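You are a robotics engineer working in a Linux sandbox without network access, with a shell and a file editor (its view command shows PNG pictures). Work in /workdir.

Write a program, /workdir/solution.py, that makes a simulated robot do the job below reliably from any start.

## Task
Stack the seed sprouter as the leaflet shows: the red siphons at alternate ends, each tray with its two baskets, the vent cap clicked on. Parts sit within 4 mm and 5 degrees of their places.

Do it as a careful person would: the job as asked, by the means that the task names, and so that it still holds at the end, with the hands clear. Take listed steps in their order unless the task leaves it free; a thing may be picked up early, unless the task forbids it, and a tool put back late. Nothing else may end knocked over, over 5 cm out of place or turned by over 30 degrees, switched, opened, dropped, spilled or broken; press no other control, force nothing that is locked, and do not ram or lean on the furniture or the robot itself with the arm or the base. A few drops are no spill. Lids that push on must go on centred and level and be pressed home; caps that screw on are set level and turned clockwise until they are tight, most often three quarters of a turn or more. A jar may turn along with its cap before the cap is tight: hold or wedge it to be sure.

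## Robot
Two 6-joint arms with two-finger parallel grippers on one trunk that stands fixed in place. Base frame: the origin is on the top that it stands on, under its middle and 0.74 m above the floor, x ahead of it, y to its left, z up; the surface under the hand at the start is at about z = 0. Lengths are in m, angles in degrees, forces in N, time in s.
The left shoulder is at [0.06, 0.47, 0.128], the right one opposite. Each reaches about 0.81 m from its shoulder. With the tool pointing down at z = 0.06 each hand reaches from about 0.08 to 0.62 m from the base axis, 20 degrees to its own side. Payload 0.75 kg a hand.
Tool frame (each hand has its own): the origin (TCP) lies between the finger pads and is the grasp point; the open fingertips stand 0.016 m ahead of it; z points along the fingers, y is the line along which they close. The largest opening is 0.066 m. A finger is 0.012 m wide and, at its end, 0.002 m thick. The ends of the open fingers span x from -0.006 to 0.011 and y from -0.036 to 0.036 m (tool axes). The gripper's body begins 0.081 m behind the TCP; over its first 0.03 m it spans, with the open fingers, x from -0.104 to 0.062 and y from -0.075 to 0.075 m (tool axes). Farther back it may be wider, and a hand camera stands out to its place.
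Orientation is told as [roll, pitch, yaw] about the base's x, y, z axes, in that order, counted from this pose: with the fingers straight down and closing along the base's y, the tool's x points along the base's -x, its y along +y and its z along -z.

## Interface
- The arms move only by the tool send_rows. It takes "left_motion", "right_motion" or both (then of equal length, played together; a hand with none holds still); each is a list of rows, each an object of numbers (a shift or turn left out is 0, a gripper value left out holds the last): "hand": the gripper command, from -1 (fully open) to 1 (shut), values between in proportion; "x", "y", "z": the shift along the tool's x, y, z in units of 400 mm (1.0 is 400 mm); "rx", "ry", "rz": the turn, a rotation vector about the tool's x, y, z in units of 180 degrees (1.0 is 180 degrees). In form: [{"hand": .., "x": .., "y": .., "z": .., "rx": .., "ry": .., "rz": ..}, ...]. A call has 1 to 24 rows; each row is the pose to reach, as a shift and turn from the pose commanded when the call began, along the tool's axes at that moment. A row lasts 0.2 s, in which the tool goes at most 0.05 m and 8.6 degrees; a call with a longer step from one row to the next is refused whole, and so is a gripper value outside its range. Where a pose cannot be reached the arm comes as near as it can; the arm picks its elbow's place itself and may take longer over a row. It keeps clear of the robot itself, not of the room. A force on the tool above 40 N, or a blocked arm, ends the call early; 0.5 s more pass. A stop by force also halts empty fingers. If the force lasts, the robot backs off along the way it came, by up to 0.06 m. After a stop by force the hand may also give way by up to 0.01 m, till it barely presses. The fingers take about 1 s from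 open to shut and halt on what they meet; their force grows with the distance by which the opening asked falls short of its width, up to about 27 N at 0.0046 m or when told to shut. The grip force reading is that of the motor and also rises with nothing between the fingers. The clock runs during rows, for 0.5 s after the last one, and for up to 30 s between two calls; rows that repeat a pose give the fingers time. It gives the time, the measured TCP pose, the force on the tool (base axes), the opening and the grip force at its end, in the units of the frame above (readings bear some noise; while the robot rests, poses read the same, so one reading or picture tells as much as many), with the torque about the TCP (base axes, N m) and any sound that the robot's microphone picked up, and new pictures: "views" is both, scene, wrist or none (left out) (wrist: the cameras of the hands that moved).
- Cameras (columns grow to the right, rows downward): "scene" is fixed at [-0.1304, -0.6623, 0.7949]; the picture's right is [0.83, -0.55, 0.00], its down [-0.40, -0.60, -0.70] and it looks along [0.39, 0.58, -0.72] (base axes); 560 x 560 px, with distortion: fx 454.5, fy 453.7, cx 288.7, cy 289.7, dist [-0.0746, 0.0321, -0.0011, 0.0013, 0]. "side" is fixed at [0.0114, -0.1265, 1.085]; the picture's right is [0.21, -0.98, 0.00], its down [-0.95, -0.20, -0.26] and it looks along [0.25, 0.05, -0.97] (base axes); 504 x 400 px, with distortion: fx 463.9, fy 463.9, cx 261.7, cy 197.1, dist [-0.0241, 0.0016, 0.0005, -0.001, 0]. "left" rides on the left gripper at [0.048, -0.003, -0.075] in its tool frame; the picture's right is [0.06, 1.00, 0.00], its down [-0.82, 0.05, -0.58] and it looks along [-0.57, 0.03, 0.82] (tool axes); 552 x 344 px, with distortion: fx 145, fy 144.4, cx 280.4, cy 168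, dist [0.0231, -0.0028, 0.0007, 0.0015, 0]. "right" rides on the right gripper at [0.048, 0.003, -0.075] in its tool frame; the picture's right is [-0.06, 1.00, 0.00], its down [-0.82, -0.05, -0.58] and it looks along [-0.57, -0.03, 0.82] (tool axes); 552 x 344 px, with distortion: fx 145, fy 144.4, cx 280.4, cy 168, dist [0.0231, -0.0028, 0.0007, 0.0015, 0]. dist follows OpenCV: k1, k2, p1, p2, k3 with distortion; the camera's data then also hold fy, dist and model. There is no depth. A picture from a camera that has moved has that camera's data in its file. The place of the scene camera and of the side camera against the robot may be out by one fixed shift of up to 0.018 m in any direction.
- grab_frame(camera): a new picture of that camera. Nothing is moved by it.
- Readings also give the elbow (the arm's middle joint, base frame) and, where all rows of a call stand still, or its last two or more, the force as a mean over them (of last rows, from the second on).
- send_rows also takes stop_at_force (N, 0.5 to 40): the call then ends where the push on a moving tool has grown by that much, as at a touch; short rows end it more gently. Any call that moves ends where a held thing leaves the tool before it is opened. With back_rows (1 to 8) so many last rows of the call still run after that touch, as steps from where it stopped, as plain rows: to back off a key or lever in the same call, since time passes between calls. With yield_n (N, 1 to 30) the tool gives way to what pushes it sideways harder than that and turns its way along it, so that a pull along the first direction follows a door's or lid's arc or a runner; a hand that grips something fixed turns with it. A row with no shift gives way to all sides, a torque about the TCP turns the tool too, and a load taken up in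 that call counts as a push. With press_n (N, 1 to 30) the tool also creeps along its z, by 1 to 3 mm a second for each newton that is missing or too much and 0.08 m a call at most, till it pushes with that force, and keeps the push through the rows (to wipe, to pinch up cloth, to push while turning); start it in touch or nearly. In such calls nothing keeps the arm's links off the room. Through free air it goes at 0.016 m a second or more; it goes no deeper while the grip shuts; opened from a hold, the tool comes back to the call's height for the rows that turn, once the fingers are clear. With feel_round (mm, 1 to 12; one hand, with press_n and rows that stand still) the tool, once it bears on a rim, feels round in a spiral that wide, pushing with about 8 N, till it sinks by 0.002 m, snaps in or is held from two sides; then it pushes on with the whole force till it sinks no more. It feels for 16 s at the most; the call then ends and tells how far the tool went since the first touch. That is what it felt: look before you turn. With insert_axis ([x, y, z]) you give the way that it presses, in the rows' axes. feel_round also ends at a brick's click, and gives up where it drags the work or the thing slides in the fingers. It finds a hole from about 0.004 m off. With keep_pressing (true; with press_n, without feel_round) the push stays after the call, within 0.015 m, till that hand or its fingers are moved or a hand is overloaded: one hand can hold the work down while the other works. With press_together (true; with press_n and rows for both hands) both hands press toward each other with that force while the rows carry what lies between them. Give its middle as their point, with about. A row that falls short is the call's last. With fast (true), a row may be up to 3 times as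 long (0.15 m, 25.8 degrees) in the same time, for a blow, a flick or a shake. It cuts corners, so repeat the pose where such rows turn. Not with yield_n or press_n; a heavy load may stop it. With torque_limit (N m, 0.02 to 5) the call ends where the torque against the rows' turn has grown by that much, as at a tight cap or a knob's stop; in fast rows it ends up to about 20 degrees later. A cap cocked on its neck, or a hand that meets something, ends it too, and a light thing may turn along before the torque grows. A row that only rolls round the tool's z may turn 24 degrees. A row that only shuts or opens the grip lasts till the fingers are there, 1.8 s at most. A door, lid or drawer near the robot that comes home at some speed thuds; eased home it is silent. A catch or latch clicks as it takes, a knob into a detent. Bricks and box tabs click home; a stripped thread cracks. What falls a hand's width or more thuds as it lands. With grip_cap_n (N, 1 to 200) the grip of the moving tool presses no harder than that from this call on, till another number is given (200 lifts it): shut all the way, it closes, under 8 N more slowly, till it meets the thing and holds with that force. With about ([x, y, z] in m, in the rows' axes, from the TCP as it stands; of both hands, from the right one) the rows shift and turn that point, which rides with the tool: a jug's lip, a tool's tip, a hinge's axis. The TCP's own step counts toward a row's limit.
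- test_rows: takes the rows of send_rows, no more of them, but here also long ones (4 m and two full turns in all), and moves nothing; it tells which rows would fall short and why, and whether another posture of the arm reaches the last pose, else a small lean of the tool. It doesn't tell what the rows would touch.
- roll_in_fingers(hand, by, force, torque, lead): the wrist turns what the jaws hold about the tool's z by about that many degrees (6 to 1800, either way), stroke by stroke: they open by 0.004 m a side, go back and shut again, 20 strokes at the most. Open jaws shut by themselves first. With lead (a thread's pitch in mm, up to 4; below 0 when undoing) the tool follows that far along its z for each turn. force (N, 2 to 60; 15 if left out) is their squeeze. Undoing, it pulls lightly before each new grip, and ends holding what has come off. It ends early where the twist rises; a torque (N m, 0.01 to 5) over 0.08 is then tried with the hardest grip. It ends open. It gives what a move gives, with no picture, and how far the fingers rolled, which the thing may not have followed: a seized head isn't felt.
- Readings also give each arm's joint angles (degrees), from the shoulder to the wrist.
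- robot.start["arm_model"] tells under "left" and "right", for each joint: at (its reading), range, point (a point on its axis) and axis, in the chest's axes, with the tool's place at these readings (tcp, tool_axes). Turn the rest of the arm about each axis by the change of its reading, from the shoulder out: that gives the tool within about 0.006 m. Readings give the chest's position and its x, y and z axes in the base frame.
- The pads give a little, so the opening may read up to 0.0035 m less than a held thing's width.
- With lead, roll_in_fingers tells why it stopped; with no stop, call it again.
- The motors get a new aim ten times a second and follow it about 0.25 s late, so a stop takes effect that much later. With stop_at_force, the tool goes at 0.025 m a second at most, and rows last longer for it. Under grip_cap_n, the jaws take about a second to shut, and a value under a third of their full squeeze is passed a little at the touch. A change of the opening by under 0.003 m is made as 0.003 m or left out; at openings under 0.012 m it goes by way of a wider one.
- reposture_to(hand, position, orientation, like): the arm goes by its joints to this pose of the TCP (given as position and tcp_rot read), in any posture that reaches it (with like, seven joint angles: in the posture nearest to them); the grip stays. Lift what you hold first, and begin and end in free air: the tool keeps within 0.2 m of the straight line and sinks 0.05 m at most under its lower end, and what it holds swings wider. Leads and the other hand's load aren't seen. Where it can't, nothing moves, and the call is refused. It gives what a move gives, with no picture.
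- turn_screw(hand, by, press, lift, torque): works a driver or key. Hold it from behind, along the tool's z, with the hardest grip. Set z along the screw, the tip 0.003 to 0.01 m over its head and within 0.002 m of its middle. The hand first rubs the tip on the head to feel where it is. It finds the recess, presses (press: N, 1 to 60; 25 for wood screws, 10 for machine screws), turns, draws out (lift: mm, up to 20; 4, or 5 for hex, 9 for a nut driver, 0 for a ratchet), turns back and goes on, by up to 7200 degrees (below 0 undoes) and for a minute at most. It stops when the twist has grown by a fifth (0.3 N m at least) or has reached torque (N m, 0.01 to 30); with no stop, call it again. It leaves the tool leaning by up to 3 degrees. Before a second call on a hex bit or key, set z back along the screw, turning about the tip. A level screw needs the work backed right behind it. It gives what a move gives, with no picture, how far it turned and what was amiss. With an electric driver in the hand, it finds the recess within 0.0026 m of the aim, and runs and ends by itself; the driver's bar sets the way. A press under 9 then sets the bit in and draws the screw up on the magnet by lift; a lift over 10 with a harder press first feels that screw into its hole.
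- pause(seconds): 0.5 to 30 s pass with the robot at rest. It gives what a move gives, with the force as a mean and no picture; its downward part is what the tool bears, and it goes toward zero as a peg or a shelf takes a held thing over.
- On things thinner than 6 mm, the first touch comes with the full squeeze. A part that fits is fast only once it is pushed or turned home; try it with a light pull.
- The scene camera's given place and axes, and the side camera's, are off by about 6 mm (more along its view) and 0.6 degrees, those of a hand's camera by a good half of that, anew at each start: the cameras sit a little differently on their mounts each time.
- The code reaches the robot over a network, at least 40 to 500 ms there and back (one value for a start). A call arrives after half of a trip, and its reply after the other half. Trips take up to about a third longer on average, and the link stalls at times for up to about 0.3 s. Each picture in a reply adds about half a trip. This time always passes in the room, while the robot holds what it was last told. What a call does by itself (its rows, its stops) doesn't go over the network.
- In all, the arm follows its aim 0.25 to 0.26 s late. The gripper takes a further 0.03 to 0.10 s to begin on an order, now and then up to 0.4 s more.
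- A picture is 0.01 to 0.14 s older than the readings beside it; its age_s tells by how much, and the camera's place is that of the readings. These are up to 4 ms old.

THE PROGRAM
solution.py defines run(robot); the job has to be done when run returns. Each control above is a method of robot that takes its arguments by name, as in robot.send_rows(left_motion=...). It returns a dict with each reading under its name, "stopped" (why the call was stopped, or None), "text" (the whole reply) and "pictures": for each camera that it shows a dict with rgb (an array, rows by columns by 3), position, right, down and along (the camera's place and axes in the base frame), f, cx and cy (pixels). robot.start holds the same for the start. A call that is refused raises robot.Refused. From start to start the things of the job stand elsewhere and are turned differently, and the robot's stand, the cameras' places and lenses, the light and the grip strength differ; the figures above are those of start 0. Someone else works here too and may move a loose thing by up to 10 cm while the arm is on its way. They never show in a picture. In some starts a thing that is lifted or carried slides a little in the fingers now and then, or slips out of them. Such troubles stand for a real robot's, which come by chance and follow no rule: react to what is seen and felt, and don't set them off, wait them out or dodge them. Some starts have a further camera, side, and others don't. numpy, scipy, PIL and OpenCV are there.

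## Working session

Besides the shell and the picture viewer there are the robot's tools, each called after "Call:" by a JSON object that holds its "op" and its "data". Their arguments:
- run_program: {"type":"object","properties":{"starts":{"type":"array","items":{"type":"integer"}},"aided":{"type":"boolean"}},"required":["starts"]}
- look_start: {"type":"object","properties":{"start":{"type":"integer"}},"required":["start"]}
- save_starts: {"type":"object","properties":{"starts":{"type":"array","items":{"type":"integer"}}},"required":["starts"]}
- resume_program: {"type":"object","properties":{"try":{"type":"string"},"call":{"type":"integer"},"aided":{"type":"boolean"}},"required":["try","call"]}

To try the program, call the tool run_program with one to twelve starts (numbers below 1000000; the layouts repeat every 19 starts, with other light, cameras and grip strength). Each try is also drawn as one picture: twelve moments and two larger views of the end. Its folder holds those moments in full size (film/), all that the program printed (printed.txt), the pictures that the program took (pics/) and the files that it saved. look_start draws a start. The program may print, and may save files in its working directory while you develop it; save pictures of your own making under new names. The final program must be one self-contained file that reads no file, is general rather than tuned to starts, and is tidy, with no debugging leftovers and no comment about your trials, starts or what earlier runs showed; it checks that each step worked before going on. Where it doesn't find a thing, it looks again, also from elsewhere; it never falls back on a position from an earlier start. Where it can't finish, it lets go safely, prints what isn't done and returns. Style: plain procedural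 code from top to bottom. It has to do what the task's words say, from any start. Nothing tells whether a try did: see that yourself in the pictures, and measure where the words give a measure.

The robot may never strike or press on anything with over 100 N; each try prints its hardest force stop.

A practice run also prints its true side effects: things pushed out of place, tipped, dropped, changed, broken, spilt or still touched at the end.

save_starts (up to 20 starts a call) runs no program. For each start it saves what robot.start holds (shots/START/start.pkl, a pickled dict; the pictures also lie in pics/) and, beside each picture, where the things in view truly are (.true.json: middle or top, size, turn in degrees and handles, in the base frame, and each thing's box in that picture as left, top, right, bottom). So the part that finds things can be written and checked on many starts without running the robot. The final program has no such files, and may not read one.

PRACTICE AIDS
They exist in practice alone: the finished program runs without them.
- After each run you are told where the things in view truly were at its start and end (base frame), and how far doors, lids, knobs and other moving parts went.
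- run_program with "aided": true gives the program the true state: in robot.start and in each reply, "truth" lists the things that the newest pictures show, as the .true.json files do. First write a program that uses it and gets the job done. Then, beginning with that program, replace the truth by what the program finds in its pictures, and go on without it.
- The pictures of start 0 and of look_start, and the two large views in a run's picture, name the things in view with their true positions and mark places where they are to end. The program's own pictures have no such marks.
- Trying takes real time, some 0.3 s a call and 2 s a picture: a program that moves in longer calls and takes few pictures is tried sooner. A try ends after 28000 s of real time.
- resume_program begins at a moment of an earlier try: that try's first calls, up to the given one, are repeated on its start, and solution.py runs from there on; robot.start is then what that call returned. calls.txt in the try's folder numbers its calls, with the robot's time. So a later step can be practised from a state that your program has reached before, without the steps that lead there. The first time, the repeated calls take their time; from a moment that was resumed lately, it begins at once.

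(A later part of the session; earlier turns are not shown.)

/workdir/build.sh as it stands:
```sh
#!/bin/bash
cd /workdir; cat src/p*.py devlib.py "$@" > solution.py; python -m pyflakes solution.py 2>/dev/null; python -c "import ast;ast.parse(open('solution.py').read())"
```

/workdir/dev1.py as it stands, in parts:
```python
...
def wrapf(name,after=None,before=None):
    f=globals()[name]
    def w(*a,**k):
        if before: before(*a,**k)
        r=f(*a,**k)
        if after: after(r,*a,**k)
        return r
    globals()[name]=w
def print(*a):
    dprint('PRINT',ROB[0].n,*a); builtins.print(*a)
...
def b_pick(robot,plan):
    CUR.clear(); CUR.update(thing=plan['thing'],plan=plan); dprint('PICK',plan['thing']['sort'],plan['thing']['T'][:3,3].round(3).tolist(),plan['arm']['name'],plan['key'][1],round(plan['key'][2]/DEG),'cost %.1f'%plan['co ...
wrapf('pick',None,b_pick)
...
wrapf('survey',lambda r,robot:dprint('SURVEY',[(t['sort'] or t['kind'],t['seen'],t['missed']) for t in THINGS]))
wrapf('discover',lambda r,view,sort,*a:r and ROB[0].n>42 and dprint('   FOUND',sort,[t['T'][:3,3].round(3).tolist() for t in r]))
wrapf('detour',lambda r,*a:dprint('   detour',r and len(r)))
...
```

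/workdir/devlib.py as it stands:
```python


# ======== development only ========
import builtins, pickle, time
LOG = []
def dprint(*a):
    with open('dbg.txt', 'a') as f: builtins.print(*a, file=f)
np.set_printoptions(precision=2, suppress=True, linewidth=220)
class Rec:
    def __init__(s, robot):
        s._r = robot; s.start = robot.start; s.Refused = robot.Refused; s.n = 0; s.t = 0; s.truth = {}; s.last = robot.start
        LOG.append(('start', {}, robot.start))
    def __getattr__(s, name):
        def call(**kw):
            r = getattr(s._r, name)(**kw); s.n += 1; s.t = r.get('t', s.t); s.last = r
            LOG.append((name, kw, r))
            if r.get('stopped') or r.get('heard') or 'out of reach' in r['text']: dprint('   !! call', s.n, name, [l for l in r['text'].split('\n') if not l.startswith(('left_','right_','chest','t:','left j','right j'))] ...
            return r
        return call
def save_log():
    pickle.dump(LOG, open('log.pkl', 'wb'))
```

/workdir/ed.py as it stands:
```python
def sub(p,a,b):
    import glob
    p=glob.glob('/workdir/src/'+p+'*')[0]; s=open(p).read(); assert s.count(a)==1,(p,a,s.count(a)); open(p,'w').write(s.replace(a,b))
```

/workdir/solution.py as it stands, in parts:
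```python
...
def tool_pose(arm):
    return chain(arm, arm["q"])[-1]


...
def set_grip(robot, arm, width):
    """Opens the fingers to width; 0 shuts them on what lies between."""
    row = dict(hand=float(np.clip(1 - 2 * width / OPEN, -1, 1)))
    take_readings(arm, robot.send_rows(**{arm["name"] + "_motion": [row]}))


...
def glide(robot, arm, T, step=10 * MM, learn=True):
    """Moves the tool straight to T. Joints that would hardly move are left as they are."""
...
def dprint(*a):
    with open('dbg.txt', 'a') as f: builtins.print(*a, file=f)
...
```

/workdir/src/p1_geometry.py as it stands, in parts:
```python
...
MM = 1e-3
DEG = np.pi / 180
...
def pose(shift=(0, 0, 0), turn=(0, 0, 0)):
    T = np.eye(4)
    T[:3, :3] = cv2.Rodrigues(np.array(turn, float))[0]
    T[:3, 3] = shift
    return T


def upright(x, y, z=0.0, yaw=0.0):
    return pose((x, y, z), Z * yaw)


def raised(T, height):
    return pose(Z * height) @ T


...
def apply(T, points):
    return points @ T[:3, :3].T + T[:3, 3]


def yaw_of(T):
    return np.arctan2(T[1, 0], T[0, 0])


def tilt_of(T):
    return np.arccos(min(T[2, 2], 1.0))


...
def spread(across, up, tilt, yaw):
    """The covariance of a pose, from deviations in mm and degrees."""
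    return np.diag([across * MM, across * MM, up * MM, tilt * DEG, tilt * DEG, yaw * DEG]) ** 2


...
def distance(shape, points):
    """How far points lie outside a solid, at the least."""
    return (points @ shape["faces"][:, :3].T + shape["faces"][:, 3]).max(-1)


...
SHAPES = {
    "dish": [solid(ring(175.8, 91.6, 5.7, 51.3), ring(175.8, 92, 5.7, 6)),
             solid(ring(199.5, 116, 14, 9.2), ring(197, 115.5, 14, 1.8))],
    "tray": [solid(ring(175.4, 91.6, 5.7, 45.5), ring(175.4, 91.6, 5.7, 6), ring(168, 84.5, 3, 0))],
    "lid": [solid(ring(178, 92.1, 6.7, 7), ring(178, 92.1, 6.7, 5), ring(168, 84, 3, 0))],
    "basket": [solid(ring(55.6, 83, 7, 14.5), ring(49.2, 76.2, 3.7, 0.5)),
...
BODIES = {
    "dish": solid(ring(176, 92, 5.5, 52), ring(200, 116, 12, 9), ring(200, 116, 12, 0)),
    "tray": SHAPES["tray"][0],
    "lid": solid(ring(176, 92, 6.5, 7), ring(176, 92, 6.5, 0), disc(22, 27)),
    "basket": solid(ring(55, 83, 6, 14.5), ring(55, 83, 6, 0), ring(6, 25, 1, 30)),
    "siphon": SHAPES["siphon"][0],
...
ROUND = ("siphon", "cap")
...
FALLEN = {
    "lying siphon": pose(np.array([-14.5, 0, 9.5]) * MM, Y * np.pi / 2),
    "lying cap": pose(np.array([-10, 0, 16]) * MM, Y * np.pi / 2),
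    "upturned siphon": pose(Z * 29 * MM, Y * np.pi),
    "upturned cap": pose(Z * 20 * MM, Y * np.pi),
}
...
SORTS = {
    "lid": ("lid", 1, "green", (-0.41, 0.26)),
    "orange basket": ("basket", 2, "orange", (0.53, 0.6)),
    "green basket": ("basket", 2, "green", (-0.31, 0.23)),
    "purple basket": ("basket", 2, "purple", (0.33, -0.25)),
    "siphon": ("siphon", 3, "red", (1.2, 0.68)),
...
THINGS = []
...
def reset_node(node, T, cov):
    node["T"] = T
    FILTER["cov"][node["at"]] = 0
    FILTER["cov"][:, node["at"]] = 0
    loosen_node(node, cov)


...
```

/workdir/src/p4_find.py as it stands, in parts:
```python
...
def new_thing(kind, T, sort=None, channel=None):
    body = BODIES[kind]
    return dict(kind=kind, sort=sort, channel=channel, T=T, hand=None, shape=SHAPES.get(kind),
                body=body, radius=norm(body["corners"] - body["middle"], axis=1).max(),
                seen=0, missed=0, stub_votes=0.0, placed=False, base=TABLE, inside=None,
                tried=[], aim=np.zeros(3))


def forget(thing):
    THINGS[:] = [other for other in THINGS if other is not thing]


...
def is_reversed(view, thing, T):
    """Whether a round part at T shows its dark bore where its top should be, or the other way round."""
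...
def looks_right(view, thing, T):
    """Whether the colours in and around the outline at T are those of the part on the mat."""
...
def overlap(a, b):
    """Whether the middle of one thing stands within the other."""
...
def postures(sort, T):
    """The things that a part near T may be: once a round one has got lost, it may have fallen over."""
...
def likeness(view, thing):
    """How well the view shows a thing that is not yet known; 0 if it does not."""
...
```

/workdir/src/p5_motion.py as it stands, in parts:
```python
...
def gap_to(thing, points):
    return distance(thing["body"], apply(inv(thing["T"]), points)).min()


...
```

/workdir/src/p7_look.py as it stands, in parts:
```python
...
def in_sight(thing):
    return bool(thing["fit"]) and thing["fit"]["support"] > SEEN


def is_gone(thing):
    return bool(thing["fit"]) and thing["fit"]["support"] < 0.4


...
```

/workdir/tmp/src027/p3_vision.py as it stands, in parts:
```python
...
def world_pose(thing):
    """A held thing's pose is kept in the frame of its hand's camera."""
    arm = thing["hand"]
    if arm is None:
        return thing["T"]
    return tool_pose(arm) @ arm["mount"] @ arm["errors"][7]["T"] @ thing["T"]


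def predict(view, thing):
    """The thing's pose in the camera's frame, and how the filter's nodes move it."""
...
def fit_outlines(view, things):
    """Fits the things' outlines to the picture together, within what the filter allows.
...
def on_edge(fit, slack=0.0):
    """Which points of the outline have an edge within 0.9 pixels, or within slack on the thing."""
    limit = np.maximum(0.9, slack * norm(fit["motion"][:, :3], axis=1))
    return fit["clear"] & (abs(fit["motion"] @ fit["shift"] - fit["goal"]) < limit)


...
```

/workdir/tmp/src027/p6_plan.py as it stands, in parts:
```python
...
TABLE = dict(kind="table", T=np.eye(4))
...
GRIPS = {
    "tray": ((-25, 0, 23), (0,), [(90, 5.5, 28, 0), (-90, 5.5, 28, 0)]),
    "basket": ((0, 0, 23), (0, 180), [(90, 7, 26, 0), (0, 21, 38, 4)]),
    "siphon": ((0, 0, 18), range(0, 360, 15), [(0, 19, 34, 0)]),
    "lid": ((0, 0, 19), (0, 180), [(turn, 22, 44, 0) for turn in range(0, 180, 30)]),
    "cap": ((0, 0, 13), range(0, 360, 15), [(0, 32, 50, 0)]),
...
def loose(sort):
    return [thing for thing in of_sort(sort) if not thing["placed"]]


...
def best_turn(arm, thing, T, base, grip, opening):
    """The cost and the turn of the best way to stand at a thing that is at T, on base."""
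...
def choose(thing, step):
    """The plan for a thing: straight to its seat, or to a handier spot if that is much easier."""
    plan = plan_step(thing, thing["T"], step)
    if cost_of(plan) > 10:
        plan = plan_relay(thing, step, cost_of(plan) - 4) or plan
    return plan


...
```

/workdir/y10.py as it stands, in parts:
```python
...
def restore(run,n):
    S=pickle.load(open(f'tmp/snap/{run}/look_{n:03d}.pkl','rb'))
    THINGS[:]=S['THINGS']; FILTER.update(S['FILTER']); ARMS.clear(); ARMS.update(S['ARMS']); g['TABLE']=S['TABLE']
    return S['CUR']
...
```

```bash
cd /workdir; grep "vent cap" tmp/b.txt | cut -c10-150
```

```text
88 46 vent cap tilt 0 yaw -67.0 [0.141, -0.093] dist 0.15 -> [('cap', [145.0, -94.0], 3, 0.97)] 1.1s
88 48 vent cap tilt 0 yaw -67.0 [0.141, -0.093] dist 0.12 -> [('cap', [146.0, -95.0], 3, 1.0)] 0.9s
88 53 vent cap tilt 0 yaw -67.0 [0.141, -0.093] dist 0.10 -> [('cap', [145.0, -94.0], 1, 1.0)] 0.8s
88 61 vent cap tilt 180 yaw -104.0 [0.213, -0.088] dist 0.25 -> [] 0.2s
88 65 vent cap tilt 180 yaw -104.0 [0.213, -0.088] dist 0.24 -> [('cap', [219.0, -90.0], -2, 0.84)] 0.8s
88 73 vent cap tilt 180 yaw -104.0 [0.213, -0.088] dist 0.29 -> [('upturned cap', [218.0, -87.0], -1, 0.82)] 1.2s
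88 77 vent cap tilt 180 yaw -104.0 [0.213, -0.088] dist 0.28 -> [('upturned cap', [217.0, -87.0], 1, 0.83)] 1.6s
88 88 vent cap tilt 180 yaw -104.0 [0.213, -0.088] dist 0.15 -> [('upturned cap', [218.0, -89.0], 4, 1.0)] 2.3s
88 90 vent cap tilt 180 yaw -104.0 [0.213, -0.088] dist 0.12 -> [('upturned cap', [218.0, -89.0], -1, 1.0)] 0.9s
88 94 vent cap tilt 180 yaw -104.0 [0.214, -0.088] dist 0.10 -> [('cap', [220.0, -87.0], 0, 1.0)] 1.1s
88 102 vent cap tilt 180 yaw -103.0 [0.236, -0.082] dist 0.23 -> [('lying cap', [236.0, -88.0], -122, 0.9)] 1.1s
88 105 vent cap tilt 180 yaw -103.0 [0.236, -0.082] dist 0.16 -> [('upturned cap', [239.0, -83.0], 0, 1.0)] 0.7s
88 107 vent cap tilt 180 yaw -103.0 [0.236, -0.082] dist 0.12 -> [('upturned cap', [239.0, -84.0], 0, 1.0)] 0.5s
88 111 vent cap tilt 180 yaw -104.0 [0.236, -0.082] dist 0.10 -> [('upturned cap', [240.0, -83.0], 0, 0.97)] 1.0s
88 119 vent cap tilt 180 yaw -105.0 [0.236, -0.081] dist 0.22 -> [('lying cap', [237.0, -87.0], -117, 0.94)] 0.8s
88 124 vent cap tilt 180 yaw -105.0 [0.236, -0.081] dist 0.28 -> [('upturned cap', [239.0, -79.0], 1, 0.67)] 1.6s
88 127 vent cap tilt 180 yaw -105.0 [0.236, -0.081] dist 0.28 -> [('cap', [239.0, -81.0], 1, 0.8)] 1.8s
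88 138 vent cap tilt 180 yaw -105.0 [0.236, -0.081] dist 0.15 -> [('upturned cap', [239.0, -83.0], -4, 1.0)] 0.9s
88 140 vent cap tilt 180 yaw -105.0 [0.236, -0.081] dist 0.11 -> [('upturned cap', [239.0, -83.0], -3, 0.91)] 2.1s
88 145 vent cap tilt 180 yaw -104.0 [0.236, -0.082] dist 0.10 -> [('upturned cap', [239.0, -83.0], 3, 1.0)] 1.6s
89 43 vent cap tilt 0 yaw 119.0 [0.177, -0.075] dist 0.15 -> [('cap', [166.0, -74.0], 0, 0.97)] 1.0s
89 45 vent cap tilt 0 yaw 119.0 [0.177, -0.075] dist 0.12 -> [('cap', [166.0, -74.0], 0, 1.0)] 0.9s
89 49 vent cap tilt 0 yaw 119.0 [0.177, -0.075] dist 0.10 -> [('upturned cap', [166.0, -75.0], 0, 1.0)] 2.4s
89 80 vent cap tilt 0 yaw 117.0 [0.18, -0.088] dist 0.15 -> [('cap', [166.0, -89.0], -2, 0.92)] 1.1s
89 82 vent cap tilt 0 yaw 117.0 [0.18, -0.088] dist 0.12 -> [('cap', [165.0, -89.0], -1, 0.93)] 0.8s
89 87 vent cap tilt 0 yaw 117.0 [0.18, -0.088] dist 0.10 -> [('upturned cap', [165.0, -89.0], 1, 1.0)] 1.6s
89 95 vent cap tilt 180 yaw -95.0 [0.171, -0.034] dist 0.26 -> [('upturned cap', [158.0, -35.0], -1, 0.89)] 0.9s
89 100 vent cap tilt 180 yaw -95.0 [0.171, -0.034] dist 0.16 -> [('upturned cap', [157.0, -35.0], -3, 0.93)] 1.0s
89 102 vent cap tilt 180 yaw -95.0 [0.171, -0.034] dist 0.13 -> [('upturned cap', [157.0, -35.0], 4, 1.0)] 2.0s
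89 106 vent cap tilt 180 yaw -96.0 [0.171, -0.032] dist 0.11 -> [('lying cap', [384.0, -92.0], 77, 0.82)] 2.4s
89 116 vent cap tilt 180 yaw -102.0 [0.173, -0.005] dist 0.24 -> [('upturned cap', [160.0, -7.0], -1, 0.95)] 0.8s
89 121 vent cap tilt 180 yaw -102.0 [0.173, -0.005] dist 0.29 -> [] 1.5s
89 126 vent cap tilt 180 yaw -102.0 [0.173, -0.005] dist 0.28 -> [] 1.3s
89 139 vent cap tilt 180 yaw -102.0 [0.173, -0.005] dist 0.16 -> [('upturned cap', [159.0, -7.0], -4, 0.96)] 1.9s
89 141 vent cap tilt 180 yaw -102.0 [0.173, -0.005] dist 0.13 -> [('upturned cap', [159.0, -7.0], -3, 1.0)] 2.3s
89 148 vent cap tilt 180 yaw -102.0 [0.173, -0.004] dist 0.11 -> [('cap', [160.0, -4.0], -1, 0.95)] 1.4s
89 158 vent cap tilt 90 yaw 176.0 [0.176, 0.026] dist 0.24 -> [('lying cap', [162.0, 24.0], -94, 1.0)] 0.9s
90 45 vent cap tilt 0 yaw 180.0 [0.073, -0.225] dist 0.12 -> [('cap', [74.0, -220.0], 1, 0.94)] 1.6s
90 54 vent cap tilt 0 yaw 180.0 [0.073, -0.223] dist 0.11 -> [] 2.4s
90 62 vent cap tilt 90 yaw -164.0 [0.08, -0.246] dist 0.21 -> [('lying cap', [80.0, -243.0], -76, 1.0)] 0.7s
90 66 vent cap tilt 90 yaw -164.0 [0.08, -0.246] dist 0.25 -> [('lying cap', [80.0, -241.0], -73, 1.0)] 1.2s
90 71 vent cap tilt 90 yaw -164.0 [0.08, -0.246] dist 0.29 -> [('lying cap', [79.0, -242.0], -74, 1.0)] 0.9s
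90 85 vent cap tilt 90 yaw -164.0 [0.08, -0.246] dist 0.15 -> [('lying cap', [77.0, -241.0], -74, 1.0), ('lying cap', [326.0, -204.0], -174, 
90 89 vent cap tilt 90 yaw -164.0 [0.08, -0.246] dist 0.28 -> [('lying cap', [78.0, -243.0], -75, 1.0)] 0.7s
90 93 vent cap tilt 90 yaw -164.0 [0.08, -0.246] dist 0.24 -> [('lying cap', [78.0, -240.0], -72, 1.0)] 1.0s
90 98 vent cap tilt 90 yaw -164.0 [0.08, -0.246] dist 0.15 -> [('lying cap', [77.0, -242.0], -74, 1.0), ('lying cap', [315.0, -208.0], -90, 0
90 100 vent cap tilt 90 yaw -164.0 [0.08, -0.246] dist 0.12 -> [('lying cap', [77.0, -242.0], -73, 0.97)] 0.8s
90 126 vent cap tilt 90 yaw 57.0 [0.043, -0.185] dist 0.17 -> [('lying cap', [39.0, -180.0], 148, 0.88)] 0.9s
90 134 vent cap tilt 90 yaw 57.0 [0.043, -0.185] dist 0.21 -> [('lying cap', [41.0, -180.0], -33, 1.0)] 0.7s
90 139 vent cap tilt 90 yaw 57.0 [0.043, -0.185] dist 0.27 -> [('lying cap', [41.0, -181.0], -37, 1.0)] 0.7s
87 45 vent cap tilt 0 yaw -19.0 [0.084, -0.111] dist 0.13 -> [('cap', [75.0, -106.0], 0, 0.96)] 1.1s
87 50 vent cap tilt 0 yaw -20.0 [0.083, -0.111] dist 0.11 -> [('upturned cap', [73.0, -106.0], 2, 1.0)] 1.1s
87 59 vent cap tilt 180 yaw -81.0 [0.019, -0.163] dist 0.20 -> [('upturned cap', [8.0, -157.0], 3, 1.0)] 0.9s
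87 78 vent cap tilt 180 yaw -81.0 [0.019, -0.163] dist 0.15 -> [('upturned cap', [10.0, -157.0], 1, 0.95)] 0.8s
87 80 vent cap tilt 180 yaw -81.0 [0.019, -0.163] dist 0.11 -> [('upturned cap', [10.0, -157.0], 1, 0.96)] 0.9s
87 84 vent cap tilt 180 yaw -81.0 [0.019, -0.163] dist 0.09 -> [('cap', [10.0, -157.0], 2, 1.0)] 1.5s
87 92 vent cap tilt 180 yaw -81.0 [0.042, -0.158] dist 0.22 -> [('lying cap', [33.0, -157.0], -93, 0.77)] 0.8s
87 95 vent cap tilt 180 yaw -81.0 [0.042, -0.158] dist 0.15 -> [('upturned cap', [33.0, -152.0], 2, 0.95)] 0.8s
87 97 vent cap tilt 180 yaw -81.0 [0.042, -0.158] dist 0.11 -> [('upturned cap', [33.0, -153.0], 2, 1.0)] 0.7s
87 101 vent cap tilt 180 yaw -81.0 [0.042, -0.158] dist 0.09 -> [('cap', [32.0, -152.0], 1, 1.0)] 0.8s
87 109 vent cap tilt 180 yaw -83.0 [0.074, -0.155] dist 0.22 -> [('upturned cap', [64.0, -150.0], -2, 0.93)] 1.1s
87 112 vent cap tilt 180 yaw -83.0 [0.074, -0.155] dist 0.24 -> [('upturned cap', [64.0, -150.0], -1, 1.0)] 1.1s
87 114 vent cap tilt 180 yaw -83.0 [0.074, -0.155] dist 0.22 -> [] 1.0s
87 117 vent cap tilt 180 yaw -83.0 [0.074, -0.155] dist 0.20 -> [] 1.2s
87 128 vent cap tilt 180 yaw -83.0 [0.074, -0.155] dist 0.15 -> [('upturned cap', [63.0, -150.0], 2, 0.97)] 0.8s
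87 130 vent cap tilt 180 yaw -83.0 [0.074, -0.155] dist 0.12 -> [('upturned cap', [63.0, -150.0], 0, 1.0)] 0.5s
87 136 vent cap tilt 180 yaw -83.0 [0.074, -0.155] dist 0.10 -> [('cap', [63.0, -149.0], -2, 1.0)] 1.0s
87 144 vent cap tilt 180 yaw -90.0 [0.045, -0.136] dist 0.23 -> [('lying cap', [35.0, -136.0], -82, 0.94)] 0.6s
```

```bash
cd /workdir; export OMP_NUM_THREADS=1; python - <<'E'
from ed import sub
sub('p4','''# For each sort of which a part has got lost: where that was.
LAST_SEEN = {}
''','''# For each sort of which a part has got lost, where that was; and the sorts that may have fallen over.
LAST_SEEN = {}
UPSET = set()
''')
sub('p4','''    kind = SORTS[thing["sort"]][0]
    if kind not in ROUND:
        return False
''','''    if thing["sort"] not in UPSET:
        return False
    kind = SORTS[thing["sort"]][0]
''')
sub('p4','''    """The things that a part near T may be: once a round one has got lost, it may have fallen over."""
''','''    """The things that a part at T may be, the upright one first."""
''')
sub('p4','''    if kind in ROUND and sort in LAST_SEEN:
''','''    if sort in UPSET:
''')
sub('p4','''    """How well the view shows a thing that is not yet known; 0 if it does not."""
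    if any(overlap(thing, other) for other in THINGS):
        return 0
    thing["doubt"] = spread(3, 0.05, 0.02, 3)
    for fit in fit_outlines(view, [thing])[0]:
        T = fit["T"] @ pose(fit["shift"][:3], fit["shift"][3:6])
        if fit["support"] > 0.68 and fit["share"] > 0.55 and looks_right(view, thing, T):
            return on_edge(fit).mean() - 0.05 * (thing["kind"] in FALLEN) - 0.3 * is_reversed(view, thing, T)
    return 0
''','''    """Fits a thing that is not yet known to the view. Gives how well it shows there; 0 if it does not."""
    if is_known(thing):
        return 0
    thing["doubt"] = spread(3, 0.05, 0.02, 3)
    for fit in fit_outlines(view, [thing])[0]:
        T = fit["T"] @ pose(fit["shift"][:3], fit["shift"][3:6])
        if fit["support"] > 0.68 and fit["share"] > 0.55 and looks_right(view, thing, T):
            thing["T"] = thing["T"] @ upright(*fit["shift"][:2], 0, fit["shift"][5])
            if not is_known(thing):
                return on_edge(fit).mean() - 0.05 * (thing["kind"] in FALLEN) - 0.3 * is_reversed(view, thing, T)
    return 0
''')
sub('p4','''def overlap(a, b):
    """Whether the middle of one thing stands within the other."""
    for outer, inner in ((a, b), (b, a)):
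        point = apply(inv(world_pose(outer)) @ world_pose(inner), inner["body"]["middle"])
        if distance(outer["body"], point) < 4 * MM:
            return True
    return False
''','''def is_known(thing):
    """Whether the middle of a new thing stands within a known one, or the other way round."""
    for other in THINGS:
        for outer, inner in ((thing, other), (other, thing)):
            point = apply(inv(world_pose(outer)) @ world_pose(inner), inner["body"]["middle"])
            if distance(outer["body"], point) < 4 * MM:
                return True
    return False
''')
sub('p4','''        score, thing = max(((likeness(view, thing), thing) for thing in postures(sort, T)), key=lambda pair: pair[0])
        if score > 0:
''','''        things = postures(sort, T)
        scores = [likeness(view, thing) for thing in things]
        if max(scores) > 0:
            thing = things[np.argmax(scores)]
            # From afar the postures look alike.
            if norm(predict(view, thing)[0][:3, 3]) > 0.19:
                thing = postures(sort, thing["T"])[0]
''')
sub('p7','''def lose(thing):
''','''def lose(thing):
    """Forgets a thing. If it is round and has slipped, or is missed a second time, it may have fallen over."""
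    if thing["kind"] in ROUND and (thing["hand"] or thing["sort"] in LAST_SEEN):
        UPSET.add(thing["sort"])
''')
sub('p8','''    if is_gone(thing):
        if thing["base"] is TABLE or''','''    if is_gone(thing) or has_tumbled(view, thing):
        if thing["base"] is TABLE or''')
sub('p7','''def lose(thing):
''','''def has_tumbled(view, thing):
    return (thing["sort"] in UPSET and thing["base"] is TABLE and bool(thing["fit"])
            and (not in_sight(thing) or is_reversed(view, thing, predict(view, thing)[0])))


def lose(thing):
''')
sub('p6','''    "cap": ((0, 0, 13), range(0, 360, 15), [(0, 32, 50, 0)]),
''','''    "cap": ((0, 0, 13), ANY_TURN, [(0, 32, 50, 0)]),
    "lying siphon": ((3.5, 0, 12), (0,), [(0, 19, 34, 0), (180, 19, 34, 0)]),
    "lying cap": ((3, 0, 16), (0,), [(0, 32, 50, 0), (180, 32, 50, 0)]),
    "upturned siphon": ((2, 0, 14.5), ANY_TURN, [(0, 19, 34, 0), (180, 19, 34, 0)]),
    "upturned cap": ((0, 0, 13), ANY_TURN, [(0, 32, 50, 0), (180, 32, 50, 0)]),
''')
sub('p6','''range(0, 360, 15), [(0, 19''','''ANY_TURN, [(0, 19''')
sub('p6','''TABLE = dict(kind="table", T=np.eye(4))
''','''TABLE = dict(kind="table", T=np.eye(4))
ANY_TURN = range(0, 360, 15)
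''')
sub('p6','''def best_turn(arm, thing, T, base, grip, opening):''','''def best_turn(arm, thing, T, base, grip, opening, turns=None):''')
sub('p6','''    for turn in GRIPS[thing["kind"]][1]:''','''    for turn in turns or GRIPS[thing["kind"]][1]:''')
sub('p6','''def best_plan(thing, start, base, seat, limit=np.inf):
    """The best way to take a thing from start to its seat on base, if one costs less than limit."""
    point, _, grips = GRIPS[thing["kind"]]
''','''def righted(thing):
    """The pose of a fallen thing on a spot of the mat, once it is a quarter turn nearer to upright."""
    T = pose(turn=-Y * np.pi / 2) @ pose(-thing["body"]["middle"])
    return raised(T, -apply(T, thing["body"]["corners"])[:, 2].min())


def best_plan(thing, start, base, seat, limit=np.inf, righting=False):
    """The best way to take a thing from start to its seat on base, if one costs less than limit."""
    point, turns, grips = GRIPS[thing["kind"]]
    tipped, turns = (righted(thing), ANY_TURN) if righting else (np.eye(4), turns)
''')
sub('p6','''                if cost >= limit:
                    continue
                pick_cost''','''                if cost >= limit or tilt_of(tipped @ grip) < 125 * DEG:
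                    continue
                pick_cost''')
sub('p6','''best_turn(arm, thing, base["T"] @ seat, base, grip, opening * MM)''','''best_turn(arm, thing, base["T"] @ seat, base, tipped @ grip, opening * MM, turns)''')
sub('p6','''                                seat=seat @ upright(0, 0, 0, b - a), thickness=thickness * MM,
                                opening=opening * MM, cost=limit, key=key, nudge=thing["aim"])''','''                                seat=seat @ upright(0, 0, 0, b) @ tipped @ upright(0, 0, 0, -a),
                                thickness=thickness * MM, opening=opening * MM, cost=limit, key=key,
                                nudge=thing["aim"])''')
sub('p6','''    """The best way from start to the seat of a step, with the stack as high as it will be by then."""
''','''    """The best way from start to the seat of a step, with the stack as high as it will be by then.

    A thing that has fallen over is first righted where it is.
    """
    if thing["kind"] in FALLEN:
        return best_plan(thing, start, TABLE, start, limit, righting=True)
''')
sub('p1','''    return np.arccos(min(T[2, 2], 1.0))''','''    return np.arccos(np.clip(T[2, 2], -1, 1))''')
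sub('p5','''    if in_tool is not None:
''','''    if in_tool is not None and max(tilt_of(tools[0] @ in_tool), tilt_of(tools[-1] @ in_tool)) < 60 * DEG:
''')
sub('p8','''    if base is TABLE:
        reset_node(thing, upright(*T[:2, 3], 0, yaw_of(T)), spread(2, 0.05, 0.02, 2))
''','''    if base is TABLE:
        if thing["kind"] in FALLEN and tilt_of(T) > 45 * DEG:
            T = T @ upright(0, 0, 0, np.arctan2(T[2, 1], T[2, 0])) @ inv(righted(thing))
            kind = thing["kind"].replace("lying ", "").replace("upturned", "lying")
            thing.update(kind=kind, shape=SHAPES[kind], body=BODIES[kind], tried=[])
        reset_node(thing, upright(*T[:2, 3], 0, yaw_of(T)), spread(2, 0.05, 0.02, 2))
''')
sub('p8','''        for _ in range(10):
            try:
                if do_step''','''        for _ in range(12):
            try:
                if do_step''')
E
grep -n "tilt_of\|overlap" src/*.py; ./build.sh dev1.py
cat > z5.py <<'E'
from y10 import *
import time
rng=np.random.default_rng(0)
for run,n,sort,step in (('027_start88',222,'siphon',3),('027_start89',196,'siphon',3),('027_start90',211,'siphon',3),('027_start89',637,'siphon',11),('028_start87',78,'vent cap',13)):
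  for k in range(8):
    restore(run,n)
    base=SORTS[sort][0]
    for t in loose(sort)[-1:]: forget(t)
    probe=new_thing(base,np.eye(4),sort,'red')
    while True:
        T=upright(rng.uniform(0.08,0.35),rng.uniform(-.25,.25),0,rng.uniform(-3.14,3.14))
        if all(gap_to(o,T[None,:3,3]+Z*0.01)>0.016 for o in THINGS): break
    th=new_thing(('lying ' if k%4 else 'upturned ')+base,T,sort,'red'); THINGS.append(th)
    t0=time.time(); plan=choose(th,step)
    print(run,th['kind'],T[:2,3],round(yaw_of(T)/DEG),'->',plan and (plan['key'][0],plan['key'][1],round(plan['key'][2]/DEG),round(plan['cost'],1),'tilt',round(tilt_of(plan['seat'])/DEG),plan['seat'][:2,3]),'%.1fs'%(time.time()-t0),flush=True)
E
python z5.py
```

```text
src/p1_geometry.py:60:def tilt_of(T):
src/p5_motion.py:85:    if in_tool is not None and max(tilt_of(tools[0] @ in_tool), tilt_of(tools[-1] @ in_tool)) < 60 * DEG:
src/p6_plan.py:103:                if cost >= limit or tilt_of(tipped @ grip) < 125 * DEG:
src/p8_task.py:195:        if thing["kind"] in FALLEN and tilt_of(T) > 45 * DEG:
027_start88 upturned siphon [ 0.25 -0.12] -165 -> ('right', 0, -40, np.float64(11.3), 'tilt', 90, array([ 0.26, -0.12])) 33.1s
027_start88 lying siphon [0.08 0.16] 149 -> ('left', 0, -40, np.float64(6.6), 'tilt', 90, array([0.09, 0.16])) 0.2s
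027_start88 lying siphon [0.24 0.11] 16 -> ('left', 180, -16, np.float64(1.4), 'tilt', 0, array([0.22, 0.21])) 5.2s
027_start88 lying siphon [0.33 0.16] -179 -> ('left', 0, -40, np.float64(9.5), 'tilt', 90, array([0.34, 0.16])) 0.2s
027_start88 upturned siphon [0.13 0.18] 15 -> ('left', 0, -40, np.float64(7.5), 'tilt', 90, array([0.14, 0.18])) 1.2s
027_start88 lying siphon [ 0.16 -0.04] -170 -> ('left', 180, 0, np.float64(0.9), 'tilt', 0, array([0.13, 0.12])) 2.8s
027_start88 lying siphon [0.11 0.09] 53 -> ('left', 0, -40, np.float64(6.7), 'tilt', 90, array([0.11, 0.08])) 0.2s
027_start88 lying siphon [ 0.25 -0.06] 179 -> ('left', 180, 8, np.float64(0.5), 'tilt', 0, array([0.13, 0.12])) 2.2s
027_start89 upturned siphon [0.18 0.04] -64 -> ('left', 0, -40, np.float64(10.0), 'tilt', 90, array([0.18, 0.03])) 1.2s
027_start89 lying siphon [0.1  0.17] 103 -> ('left', 180, 0, np.float64(0.0), 'tilt', 0, array([0.1 , 0.12])) 4.4s
027_start89 lying siphon [0.14 0.19] -159 -> ('left', 0, -40, np.float64(6.6), 'tilt', 90, array([0.15, 0.19])) 0.3s
027_start89 lying siphon [ 0.19 -0.15] -147 -> None 20.3s
027_start89 upturned siphon [ 0.24 -0.1 ] 62 -> ('right', 0, -40, np.float64(11.0), 'tilt', 90, array([ 0.24, -0.11])) 3.5s
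027_start89 lying siphon [0.13 0.22] -49 -> ('left', 0, 0, np.float64(0.0), 'tilt', 0, array([0.13, 0.21])) 2.1s
027_start89 lying siphon [0.11 0.06] 154 -> ('left', 180, -16, np.float64(1.9), 'tilt', 0, array([0.1 , 0.18])) 3.2s
027_start89 lying siphon [0.2  0.23] 0 -> ('left', 0, -8, np.float64(4.2), 'tilt', 0, array([0.1 , 0.24])) 5.9s
027_start90 upturned siphon [0.33 0.23] -175 -> ('left', 0, -40, np.float64(7.4), 'tilt', 90, array([0.33, 0.22])) 0.7s
027_start90 lying siphon [0.31 0.24] 165 -> ('left', 0, -40, np.float64(7.3), 'tilt', 90, array([0.31, 0.23])) 0.1s
027_start90 lying siphon [0.12 0.24] 140 -> ('left', 0, -40, np.float64(8.3), 'tilt', 90, array([0.11, 0.23])) 0.1s
027_start90 lying siphon [0.3  0.21] -84 -> ('left', 0, 0, np.float64(0.0), 'tilt', 0, array([0.28, 0.24])) 2.2s
027_start90 upturned siphon [ 0.17 -0.03] 168 -> ('left', 0, 8, np.float64(0.3), 'tilt', 0, array([0.22, 0.21])) 48.6s
027_start90 lying siphon [0.16 0.04] 19 -> None 14.7s
027_start90 lying siphon [0.24 0.17] -128 -> ('left', 0, 8, np.float64(0.9), 'tilt', 0, array([0.25, 0.24])) 2.0s
027_start90 lying siphon [0.19 0.2 ] -164 -> ('left', 180, -8, np.float64(4.1), 'tilt', 0, array([0.22, 0.24])) 4.1s
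027_start89 upturned siphon [ 0.08 -0.07] -152 -> ('right', 0, -40, np.float64(7.7), 'tilt', 90, array([ 0.08, -0.06])) 0.5s
027_start89 lying siphon [ 0.1  -0.06] -25 -> ('right', 0, -40, np.float64(9.3), 'tilt', 90, array([ 0.09, -0.05])) 0.2s
027_start89 lying siphon [0.21 0.24] 99 -> ('left', 0, -40, np.float64(8.7), 'tilt', 90, array([0.22, 0.24])) 0.1s
027_start89 lying siphon [ 0.16 -0.12] 131 -> None 30.4s
027_start89 upturned siphon [0.32 0.16] 60 -> ('left', 0, -40, np.float64(8.0), 'tilt', 90, array([0.32, 0.15])) 0.6s
027_start89 lying siphon [0.34 0.21] 89 -> ('left', 0, -40, np.float64(6.6), 'tilt', 90, array([0.35, 0.21])) 0.1s
027_start89 lying siphon [0.19 0.21] 22 -> ('left', 0, -40, np.float64(6.6), 'tilt', 90, array([0.2 , 0.21])) 0.2s
027_start89 lying siphon [ 0.24 -0.15] 9 -> ('right', 180, -8, np.float64(0.9), 'tilt', 0, array([ 0.19, -0.24])) 2.4s
028_start87 upturned cap [ 0.1 -0. ] 88 -> ('right', 0, -40, np.float64(13.0), 'tilt', 90, array([0.09, 0.01])) 35.5s
028_start87 lying cap [0.11 0.04] -109 -> ('left', 180, -16, np.float64(4.6), 'tilt', 0, array([0.37, 0.21])) 9.1s
028_start87 lying cap [0.35 0.14] -5 -> ('left', 0, 8, np.float64(2.3), 'tilt', 0, array([0.43, 0.18])) 9.0s
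028_start87 lying cap [0.17 0.15] -99 -> ('left', 0, -8, np.float64(2.7), 'tilt', 0, array([0.37, 0.21])) 4.5s
028_start87 upturned cap [ 0.18 -0.04] 15 -> ('left', 0, 0, np.float64(1.4), 'tilt', 0, array([0.4 , 0.18])) 80.6s
028_start87 lying cap [0.34 0.  ] 91 -> None 19.3s
028_start87 lying cap [ 0.1  -0.01] -26 -> ('left', 180, 16, np.float64(2.6), 'tilt', 0, array([0.37, 0.21])) 9.1s
028_start87 lying cap [0.33 0.09] 117 -> None 32.6s
```

```bash
cd /workdir; export OMP_NUM_THREADS=1; cat > dev8.py <<'E'

# experiment: at each step with a round part, the first one that is lifted is let fall from 45 mm
FORCED=set(); NOW=[None]
wrapf('do_step',None,lambda robot,step:NOW.__setitem__(0,step))
_rise=rise
def rise(robot, arm):
    th=arm['held']
    if th and th['base'] is TABLE and th['kind'] in ROUND and NOW[0] in (3,11,13) and NOW[0] not in FORCED:
        FORCED.add(NOW[0])
        glide(robot, arm, raised(tool_pose(arm), 45*MM), 15 * MM)
        dprint('  LET FALL',th['sort'],robot.n)
        set_grip(robot, arm, arm['plan']['thickness']+4*MM); set_grip(robot, arm, 0)
    else: _rise(robot, arm)
E
sed -i "s/dprint('PICK',plan\['thing'\]\['sort'\],/dprint('PICK',plan['thing']['sort'],'('+plan['thing']['kind']+')','RIGHT'*int(tilt_of(plan['seat'])>1),/; s/dprint('   FOUND',sort,\[t\['T'\]\[:3,3\].round(3).tolist() for t in r\])/dprint('   FOUND',sort,[(t['kind'],t['T'][:2,3].round(3).tolist(),round(yaw_of(t['T'])\/DEG)) for t in r])/" dev1.py; grep -n "FOUND\|'PICK'" dev1.py | cut -c1-250; ./build.sh dev1.py dev8.py; cp solution.py tmp/sol029.py
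```

```text
53:    CUR.clear(); CUR.update(thing=plan['thing'],plan=plan); dprint('PICK',plan['thing']['sort'],'('+plan['thing']['kind']+')','RIGHT'*int(tilt_of(plan['seat'])>1),plan['thing']['T'][:3,3].round(3).tolist(),plan['arm']['name'],plan['key'][1],round(
65:wrapf('discover',lambda r,view,sort,*a:r and ROB[0].n>42 and dprint('   FOUND',sort,[(t['kind'],t['T'][:2,3].round(3).tolist(),round(yaw_of(t['T'])/DEG)) for t in r]))
```

Call:
{"op": "run_program", "data": {"starts": [88,89,90,91], "aided": true}}

```text
start 88: the program ran to its end; ended at 1374 s after 653 calls; force stops 0; side effects: none; picture: runs/029_start88/film.png
truly, at the start (base frame, m): sprouter dish middle [0.336, -0.013, 0.026], turned -88.0 degrees; sprouter tray middle [0.208, 0.215, 0.023], turned -75.0 degrees; siphon cap middle [0.314, 0.14, 0.015], turned -73.0 degrees; green seed basket middle [0.524, 0.288, 0.015], turned 127.0 degrees; green seed basket middle [0.648, 0.089, 0.015], turned -88.0 degrees; sprouter tray middle [0.145, -0.235, 0.023], turned -120.0 degrees; siphon cap middle [0.214, 0.051, 0.015], turned -104.0 degrees; orange seed basket middle [0.526, 0.039, 0.015], turned 4.0 degrees; orange seed basket middle [0.468, -0.082, 0.015], turned 83.0 degrees; sprouter tray middle [0.401, 0.196, 0.023], turned -95.0 degrees; siphon cap middle [0.208, -0.051, 0.015], turned -74.0 degrees; purple seed basket middle [0.438, -0.192, 0.015], turned 21.0 degrees; purple seed basket middle [0.459, -0.311, 0.015], turned -13.0 degrees; sprouter lid middle [0.313, -0.282, 0.014], turned -73.0 degrees; vent cap middle [0.141, -0.093, 0.011], turned -67.0 degrees; sprouter leaflet middle [0.626, -0.285, 0.133], turned -91.0 degrees
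truly, at the end (base frame, m): sprouter dish middle [0.337, -0.013, 0.026], turned -88.0 degrees; sprouter tray middle [0.337, -0.013, 0.07], turned -88.0 degrees; siphon cap middle [0.339, -0.076, 0.153], turned -82.0 degrees; green seed basket middle [0.336, 0.043, 0.071], turned -88.0 degrees; green seed basket middle [0.337, -0.022, 0.071], turned -90.0 degrees; sprouter tray middle [0.336, -0.014, 0.111], turned 92.0 degrees; siphon cap middle [0.339, -0.076, 0.071], turned 1.0 degrees; orange seed basket middle [0.337, -0.007, 0.112], turned 91.0 degrees; orange seed basket middle [0.339, -0.069, 0.112], turned 92.0 degrees; sprouter tray middle [0.337, -0.013, 0.152], turned -88.0 degrees; siphon cap middle [0.335, 0.05, 0.112], turned 15.0 degrees; purple seed basket middle [0.337, -0.02, 0.153], turned -88.0 degrees; purple seed basket middle [0.336, 0.044, 0.153], turned 92.0 degrees; sprouter lid middle [0.337, -0.013, 0.184], turned 92.0 degrees; vent cap middle [0.337, -0.013, 0.191], turned -9.0 degrees; sprouter leaflet middle [0.626, -0.285, 0.133], turned -91.0 degrees
there is no way to the green basket; trying again
the siphon has slipped; trying again
the siphon is not where it was; trying again
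the stack is not where it was; trying again
the siphon has slipped; trying again
the siphon is not where it was; trying again
the vent cap has slipped; trying again
The sprouter is stacked.

start 89: the program ran to its end; ended at 1930 s after 850 calls; force stops 0; side effects: none; picture: runs/029_start89/film.png
truly, at the start (base frame, m): sprouter dish middle [0.312, 0.024, 0.026], turned -88.0 degrees; sprouter tray middle [0.068, 0.244, 0.023], turned 158.0 degrees; siphon cap middle [0.217, 0.187, 0.015], turned 135.0 degrees; green seed basket middle [0.53, 0.312, 0.015], turned 115.0 degrees; green seed basket middle [0.544, 0.16, 0.015], turned 84.0 degrees; sprouter tray middle [0.197, -0.264, 0.023], turned 95.0 degrees; siphon cap middle [0.105, 0.085, 0.015], turned 163.0 degrees; orange seed basket middle [0.445, 0.139, 0.015], turned -11.0 degrees; orange seed basket middle [0.432, 0.017, 0.015], turned 6.0 degrees; sprouter tray middle [0.32, 0.293, 0.023], turned -84.0 degrees; siphon cap middle [0.11, 0.027, 0.015], turned 20.0 degrees; purple seed basket middle [0.433, -0.194, 0.015], turned 4.0 degrees; purple seed basket middle [0.368, -0.38, 0.015], turned -118.0 degrees; sprouter lid middle [0.319, -0.182, 0.014], turned -89.0 degrees; vent cap middle [0.177, -0.075, 0.011], turned 119.0 degrees; sprouter leaflet middle [0.59, -0.208, 0.133], turned -87.0 degrees
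truly, at the end (base frame, m): sprouter dish middle [0.312, 0.024, 0.026], turned -88.0 degrees; sprouter tray middle [0.313, 0.023, 0.07], turned -88.0 degrees; siphon cap middle [0.311, 0.086, 0.112], turned -25.0 degrees; green seed basket middle [0.311, 0.079, 0.071], turned -88.0 degrees; green seed basket middle [0.313, 0.016, 0.071], turned 91.0 degrees; sprouter tray middle [0.313, 0.023, 0.111], turned 92.0 degrees; siphon cap middle [0.315, -0.04, 0.071], turned 176.0 degrees; orange seed basket middle [0.314, 0.03, 0.112], turned 92.0 degrees; orange seed basket middle [0.316, -0.033, 0.112], turned 92.0 degrees; sprouter tray middle [0.312, 0.024, 0.152], turned -88.0 degrees; siphon cap middle [0.314, -0.04, 0.153], turned 127.0 degrees; purple seed basket middle [0.312, 0.016, 0.153], turned -88.0 degrees; purple seed basket middle [0.31, 0.081, 0.153], turned -89.0 degrees; sprouter lid middle [0.311, 0.024, 0.184], turned -88.0 degrees; vent cap middle [0.311, 0.024, 0.191], turned -80.0 degrees; sprouter leaflet middle [0.59, -0.208, 0.133], turned -87.0 degrees
the siphon has slipped; trying again
the siphon is not where it was; trying again
the left arm has no free way; trying again
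the left arm has no free way; trying again
the siphon is not where it was; trying again
the siphon has slipped; trying again
the vent cap has slipped; trying again
the vent cap is not where it was; trying again
The sprouter is stacked.

start 90: the program ran to its end; ended at 1315 s after 619 calls; force stops 0; side effects: none; picture: runs/029_start90/film.png
truly, at the start (base frame, m): sprouter dish middle [0.272, -0.082, 0.026], turned -93.0 degrees; sprouter tray middle [0.135, 0.122, 0.023], turned -17.0 degrees; siphon cap middle [0.135, -0.042, 0.015], turned 69.0 degrees; green seed basket middle [0.479, 0.226, 0.015], turned 151.0 degrees; green seed basket middle [0.42, 0.105, 0.015], turned -12.0 degrees; sprouter tray middle [0.203, -0.307, 0.023], turned -83.0 degrees; siphon cap middle [0.168, -0.084, 0.015], turned -173.0 degrees; orange seed basket middle [0.411, -0.005, 0.015], turned -103.0 degrees; orange seed basket middle [0.402, -0.131, 0.015], turned 4.0 degrees; sprouter tray middle [0.296, 0.148, 0.023], turned -88.0 degrees; siphon cap middle [0.161, -0.178, 0.015], turned 148.0 degrees; purple seed basket middle [0.42, -0.245, 0.015], turned -1.0 degrees; purple seed basket middle [0.327, -0.46, 0.015], turned -123.0 degrees; sprouter lid middle [0.327, -0.29, 0.014], turned -90.0 degrees; vent cap middle [0.073, -0.225, 0.011], turned 180.0 degrees; sprouter leaflet middle [0.58, -0.359, 0.133], turned -92.0 degrees
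truly, at the end (base frame, m): sprouter dish middle [0.272, -0.081, 0.026], turned -93.0 degrees; sprouter tray middle [0.272, -0.081, 0.152], turned -94.0 degrees; siphon cap middle [0.277, -0.017, 0.112], turned -22.0 degrees; green seed basket middle [0.273, -0.091, 0.071], turned -93.0 degrees; green seed basket middle [0.275, -0.025, 0.071], turned -93.0 degrees; sprouter tray middle [0.272, -0.081, 0.111], turned 86.0 degrees; siphon cap middle [0.269, -0.145, 0.071], turned -83.0 degrees; orange seed basket middle [0.273, -0.073, 0.112], turned 86.0 degrees; orange seed basket middle [0.269, -0.137, 0.112], turned 87.0 degrees; sprouter tray middle [0.272, -0.081, 0.07], turned -93.0 degrees; siphon cap middle [0.268, -0.144, 0.153], turned 61.0 degrees; purple seed basket middle [0.276, -0.024, 0.153], turned 86.0 degrees; purple seed basket middle [0.272, -0.087, 0.153], turned 86.0 degrees; sprouter lid middle [0.272, -0.081, 0.184], turned 86.0 degrees; vent cap middle [0.272, -0.081, 0.191], turned 34.0 degrees; sprouter leaflet middle [0.58, -0.359, 0.133], turned -92.0 degrees
the siphon has slipped; trying again
the siphon has slipped; trying again
the siphon is not where it was; trying again
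the vent cap has slipped; trying again
The sprouter is stacked.

start 91: the program ran to its end; ended at 1153 s after 517 calls; force stops 0; side effects: none; picture: runs/029_start91/film.png
truly, at the start (base frame, m): sprouter dish middle [0.311, -0.028, 0.026], turned -96.0 degrees; sprouter tray middle [0.255, 0.2, 0.023], turned -90.0 degrees; siphon cap middle [0.122, 0.098, 0.015], turned 173.0 degrees; green seed basket middle [0.483, 0.374, 0.015], turned -17.0 degrees; green seed basket middle [0.565, 0.186, 0.015], turned -71.0 degrees; sprouter tray middle [0.246, -0.255, 0.023], turned -75.0 degrees; siphon cap middle [0.169, 0.085, 0.015], turned 118.0 degrees; orange seed basket middle [0.457, 0.003, 0.015], turned -20.0 degrees; orange seed basket middle [0.463, -0.093, 0.015], turned -95.0 degrees; sprouter tray middle [0.407, 0.203, 0.023], turned -91.0 degrees; siphon cap middle [0.176, 0.007, 0.015], turned -142.0 degrees; purple seed basket middle [0.496, -0.19, 0.015], turned 6.0 degrees; purple seed basket middle [0.498, -0.343, 0.015], turned -1.0 degrees; sprouter lid middle [0.377, -0.24, 0.014], turned -90.0 degrees; vent cap middle [0.157, -0.078, 0.011], turned 177.0 degrees; sprouter leaflet middle [0.645, -0.293, 0.133], turned -91.0 degrees
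truly, at the end (base frame, m): sprouter dish middle [0.311, -0.027, 0.026], turned -96.0 degrees; sprouter tray middle [0.311, -0.028, 0.152], turned -96.0 degrees; siphon cap middle [0.318, 0.036, 0.112], turned 74.0 degrees; green seed basket middle [0.317, 0.029, 0.071], turned 84.0 degrees; green seed basket middle [0.311, -0.034, 0.071], turned -96.0 degrees; sprouter tray middle [0.311, -0.027, 0.111], turned 84.0 degrees; siphon cap middle [0.306, -0.089, 0.071], turned 179.0 degrees; orange seed basket middle [0.312, -0.02, 0.112], turned 84.0 degrees; orange seed basket middle [0.306, -0.083, 0.112], turned -95.0 degrees; sprouter tray middle [0.312, -0.027, 0.07], turned -96.0 degrees; siphon cap middle [0.305, -0.091, 0.153], turned 155.0 degrees; purple seed basket middle [0.316, 0.029, 0.153], turned 85.0 degrees; purple seed basket middle [0.311, -0.034, 0.153], turned 84.0 degrees; sprouter lid middle [0.312, -0.027, 0.184], turned 84.0 degrees; vent cap middle [0.312, -0.027, 0.191], turned 159.0 degrees
the siphon has slipped; trying again
the siphon has slipped; trying again
the vent cap has slipped; trying again
The sprouter is stacked.
```

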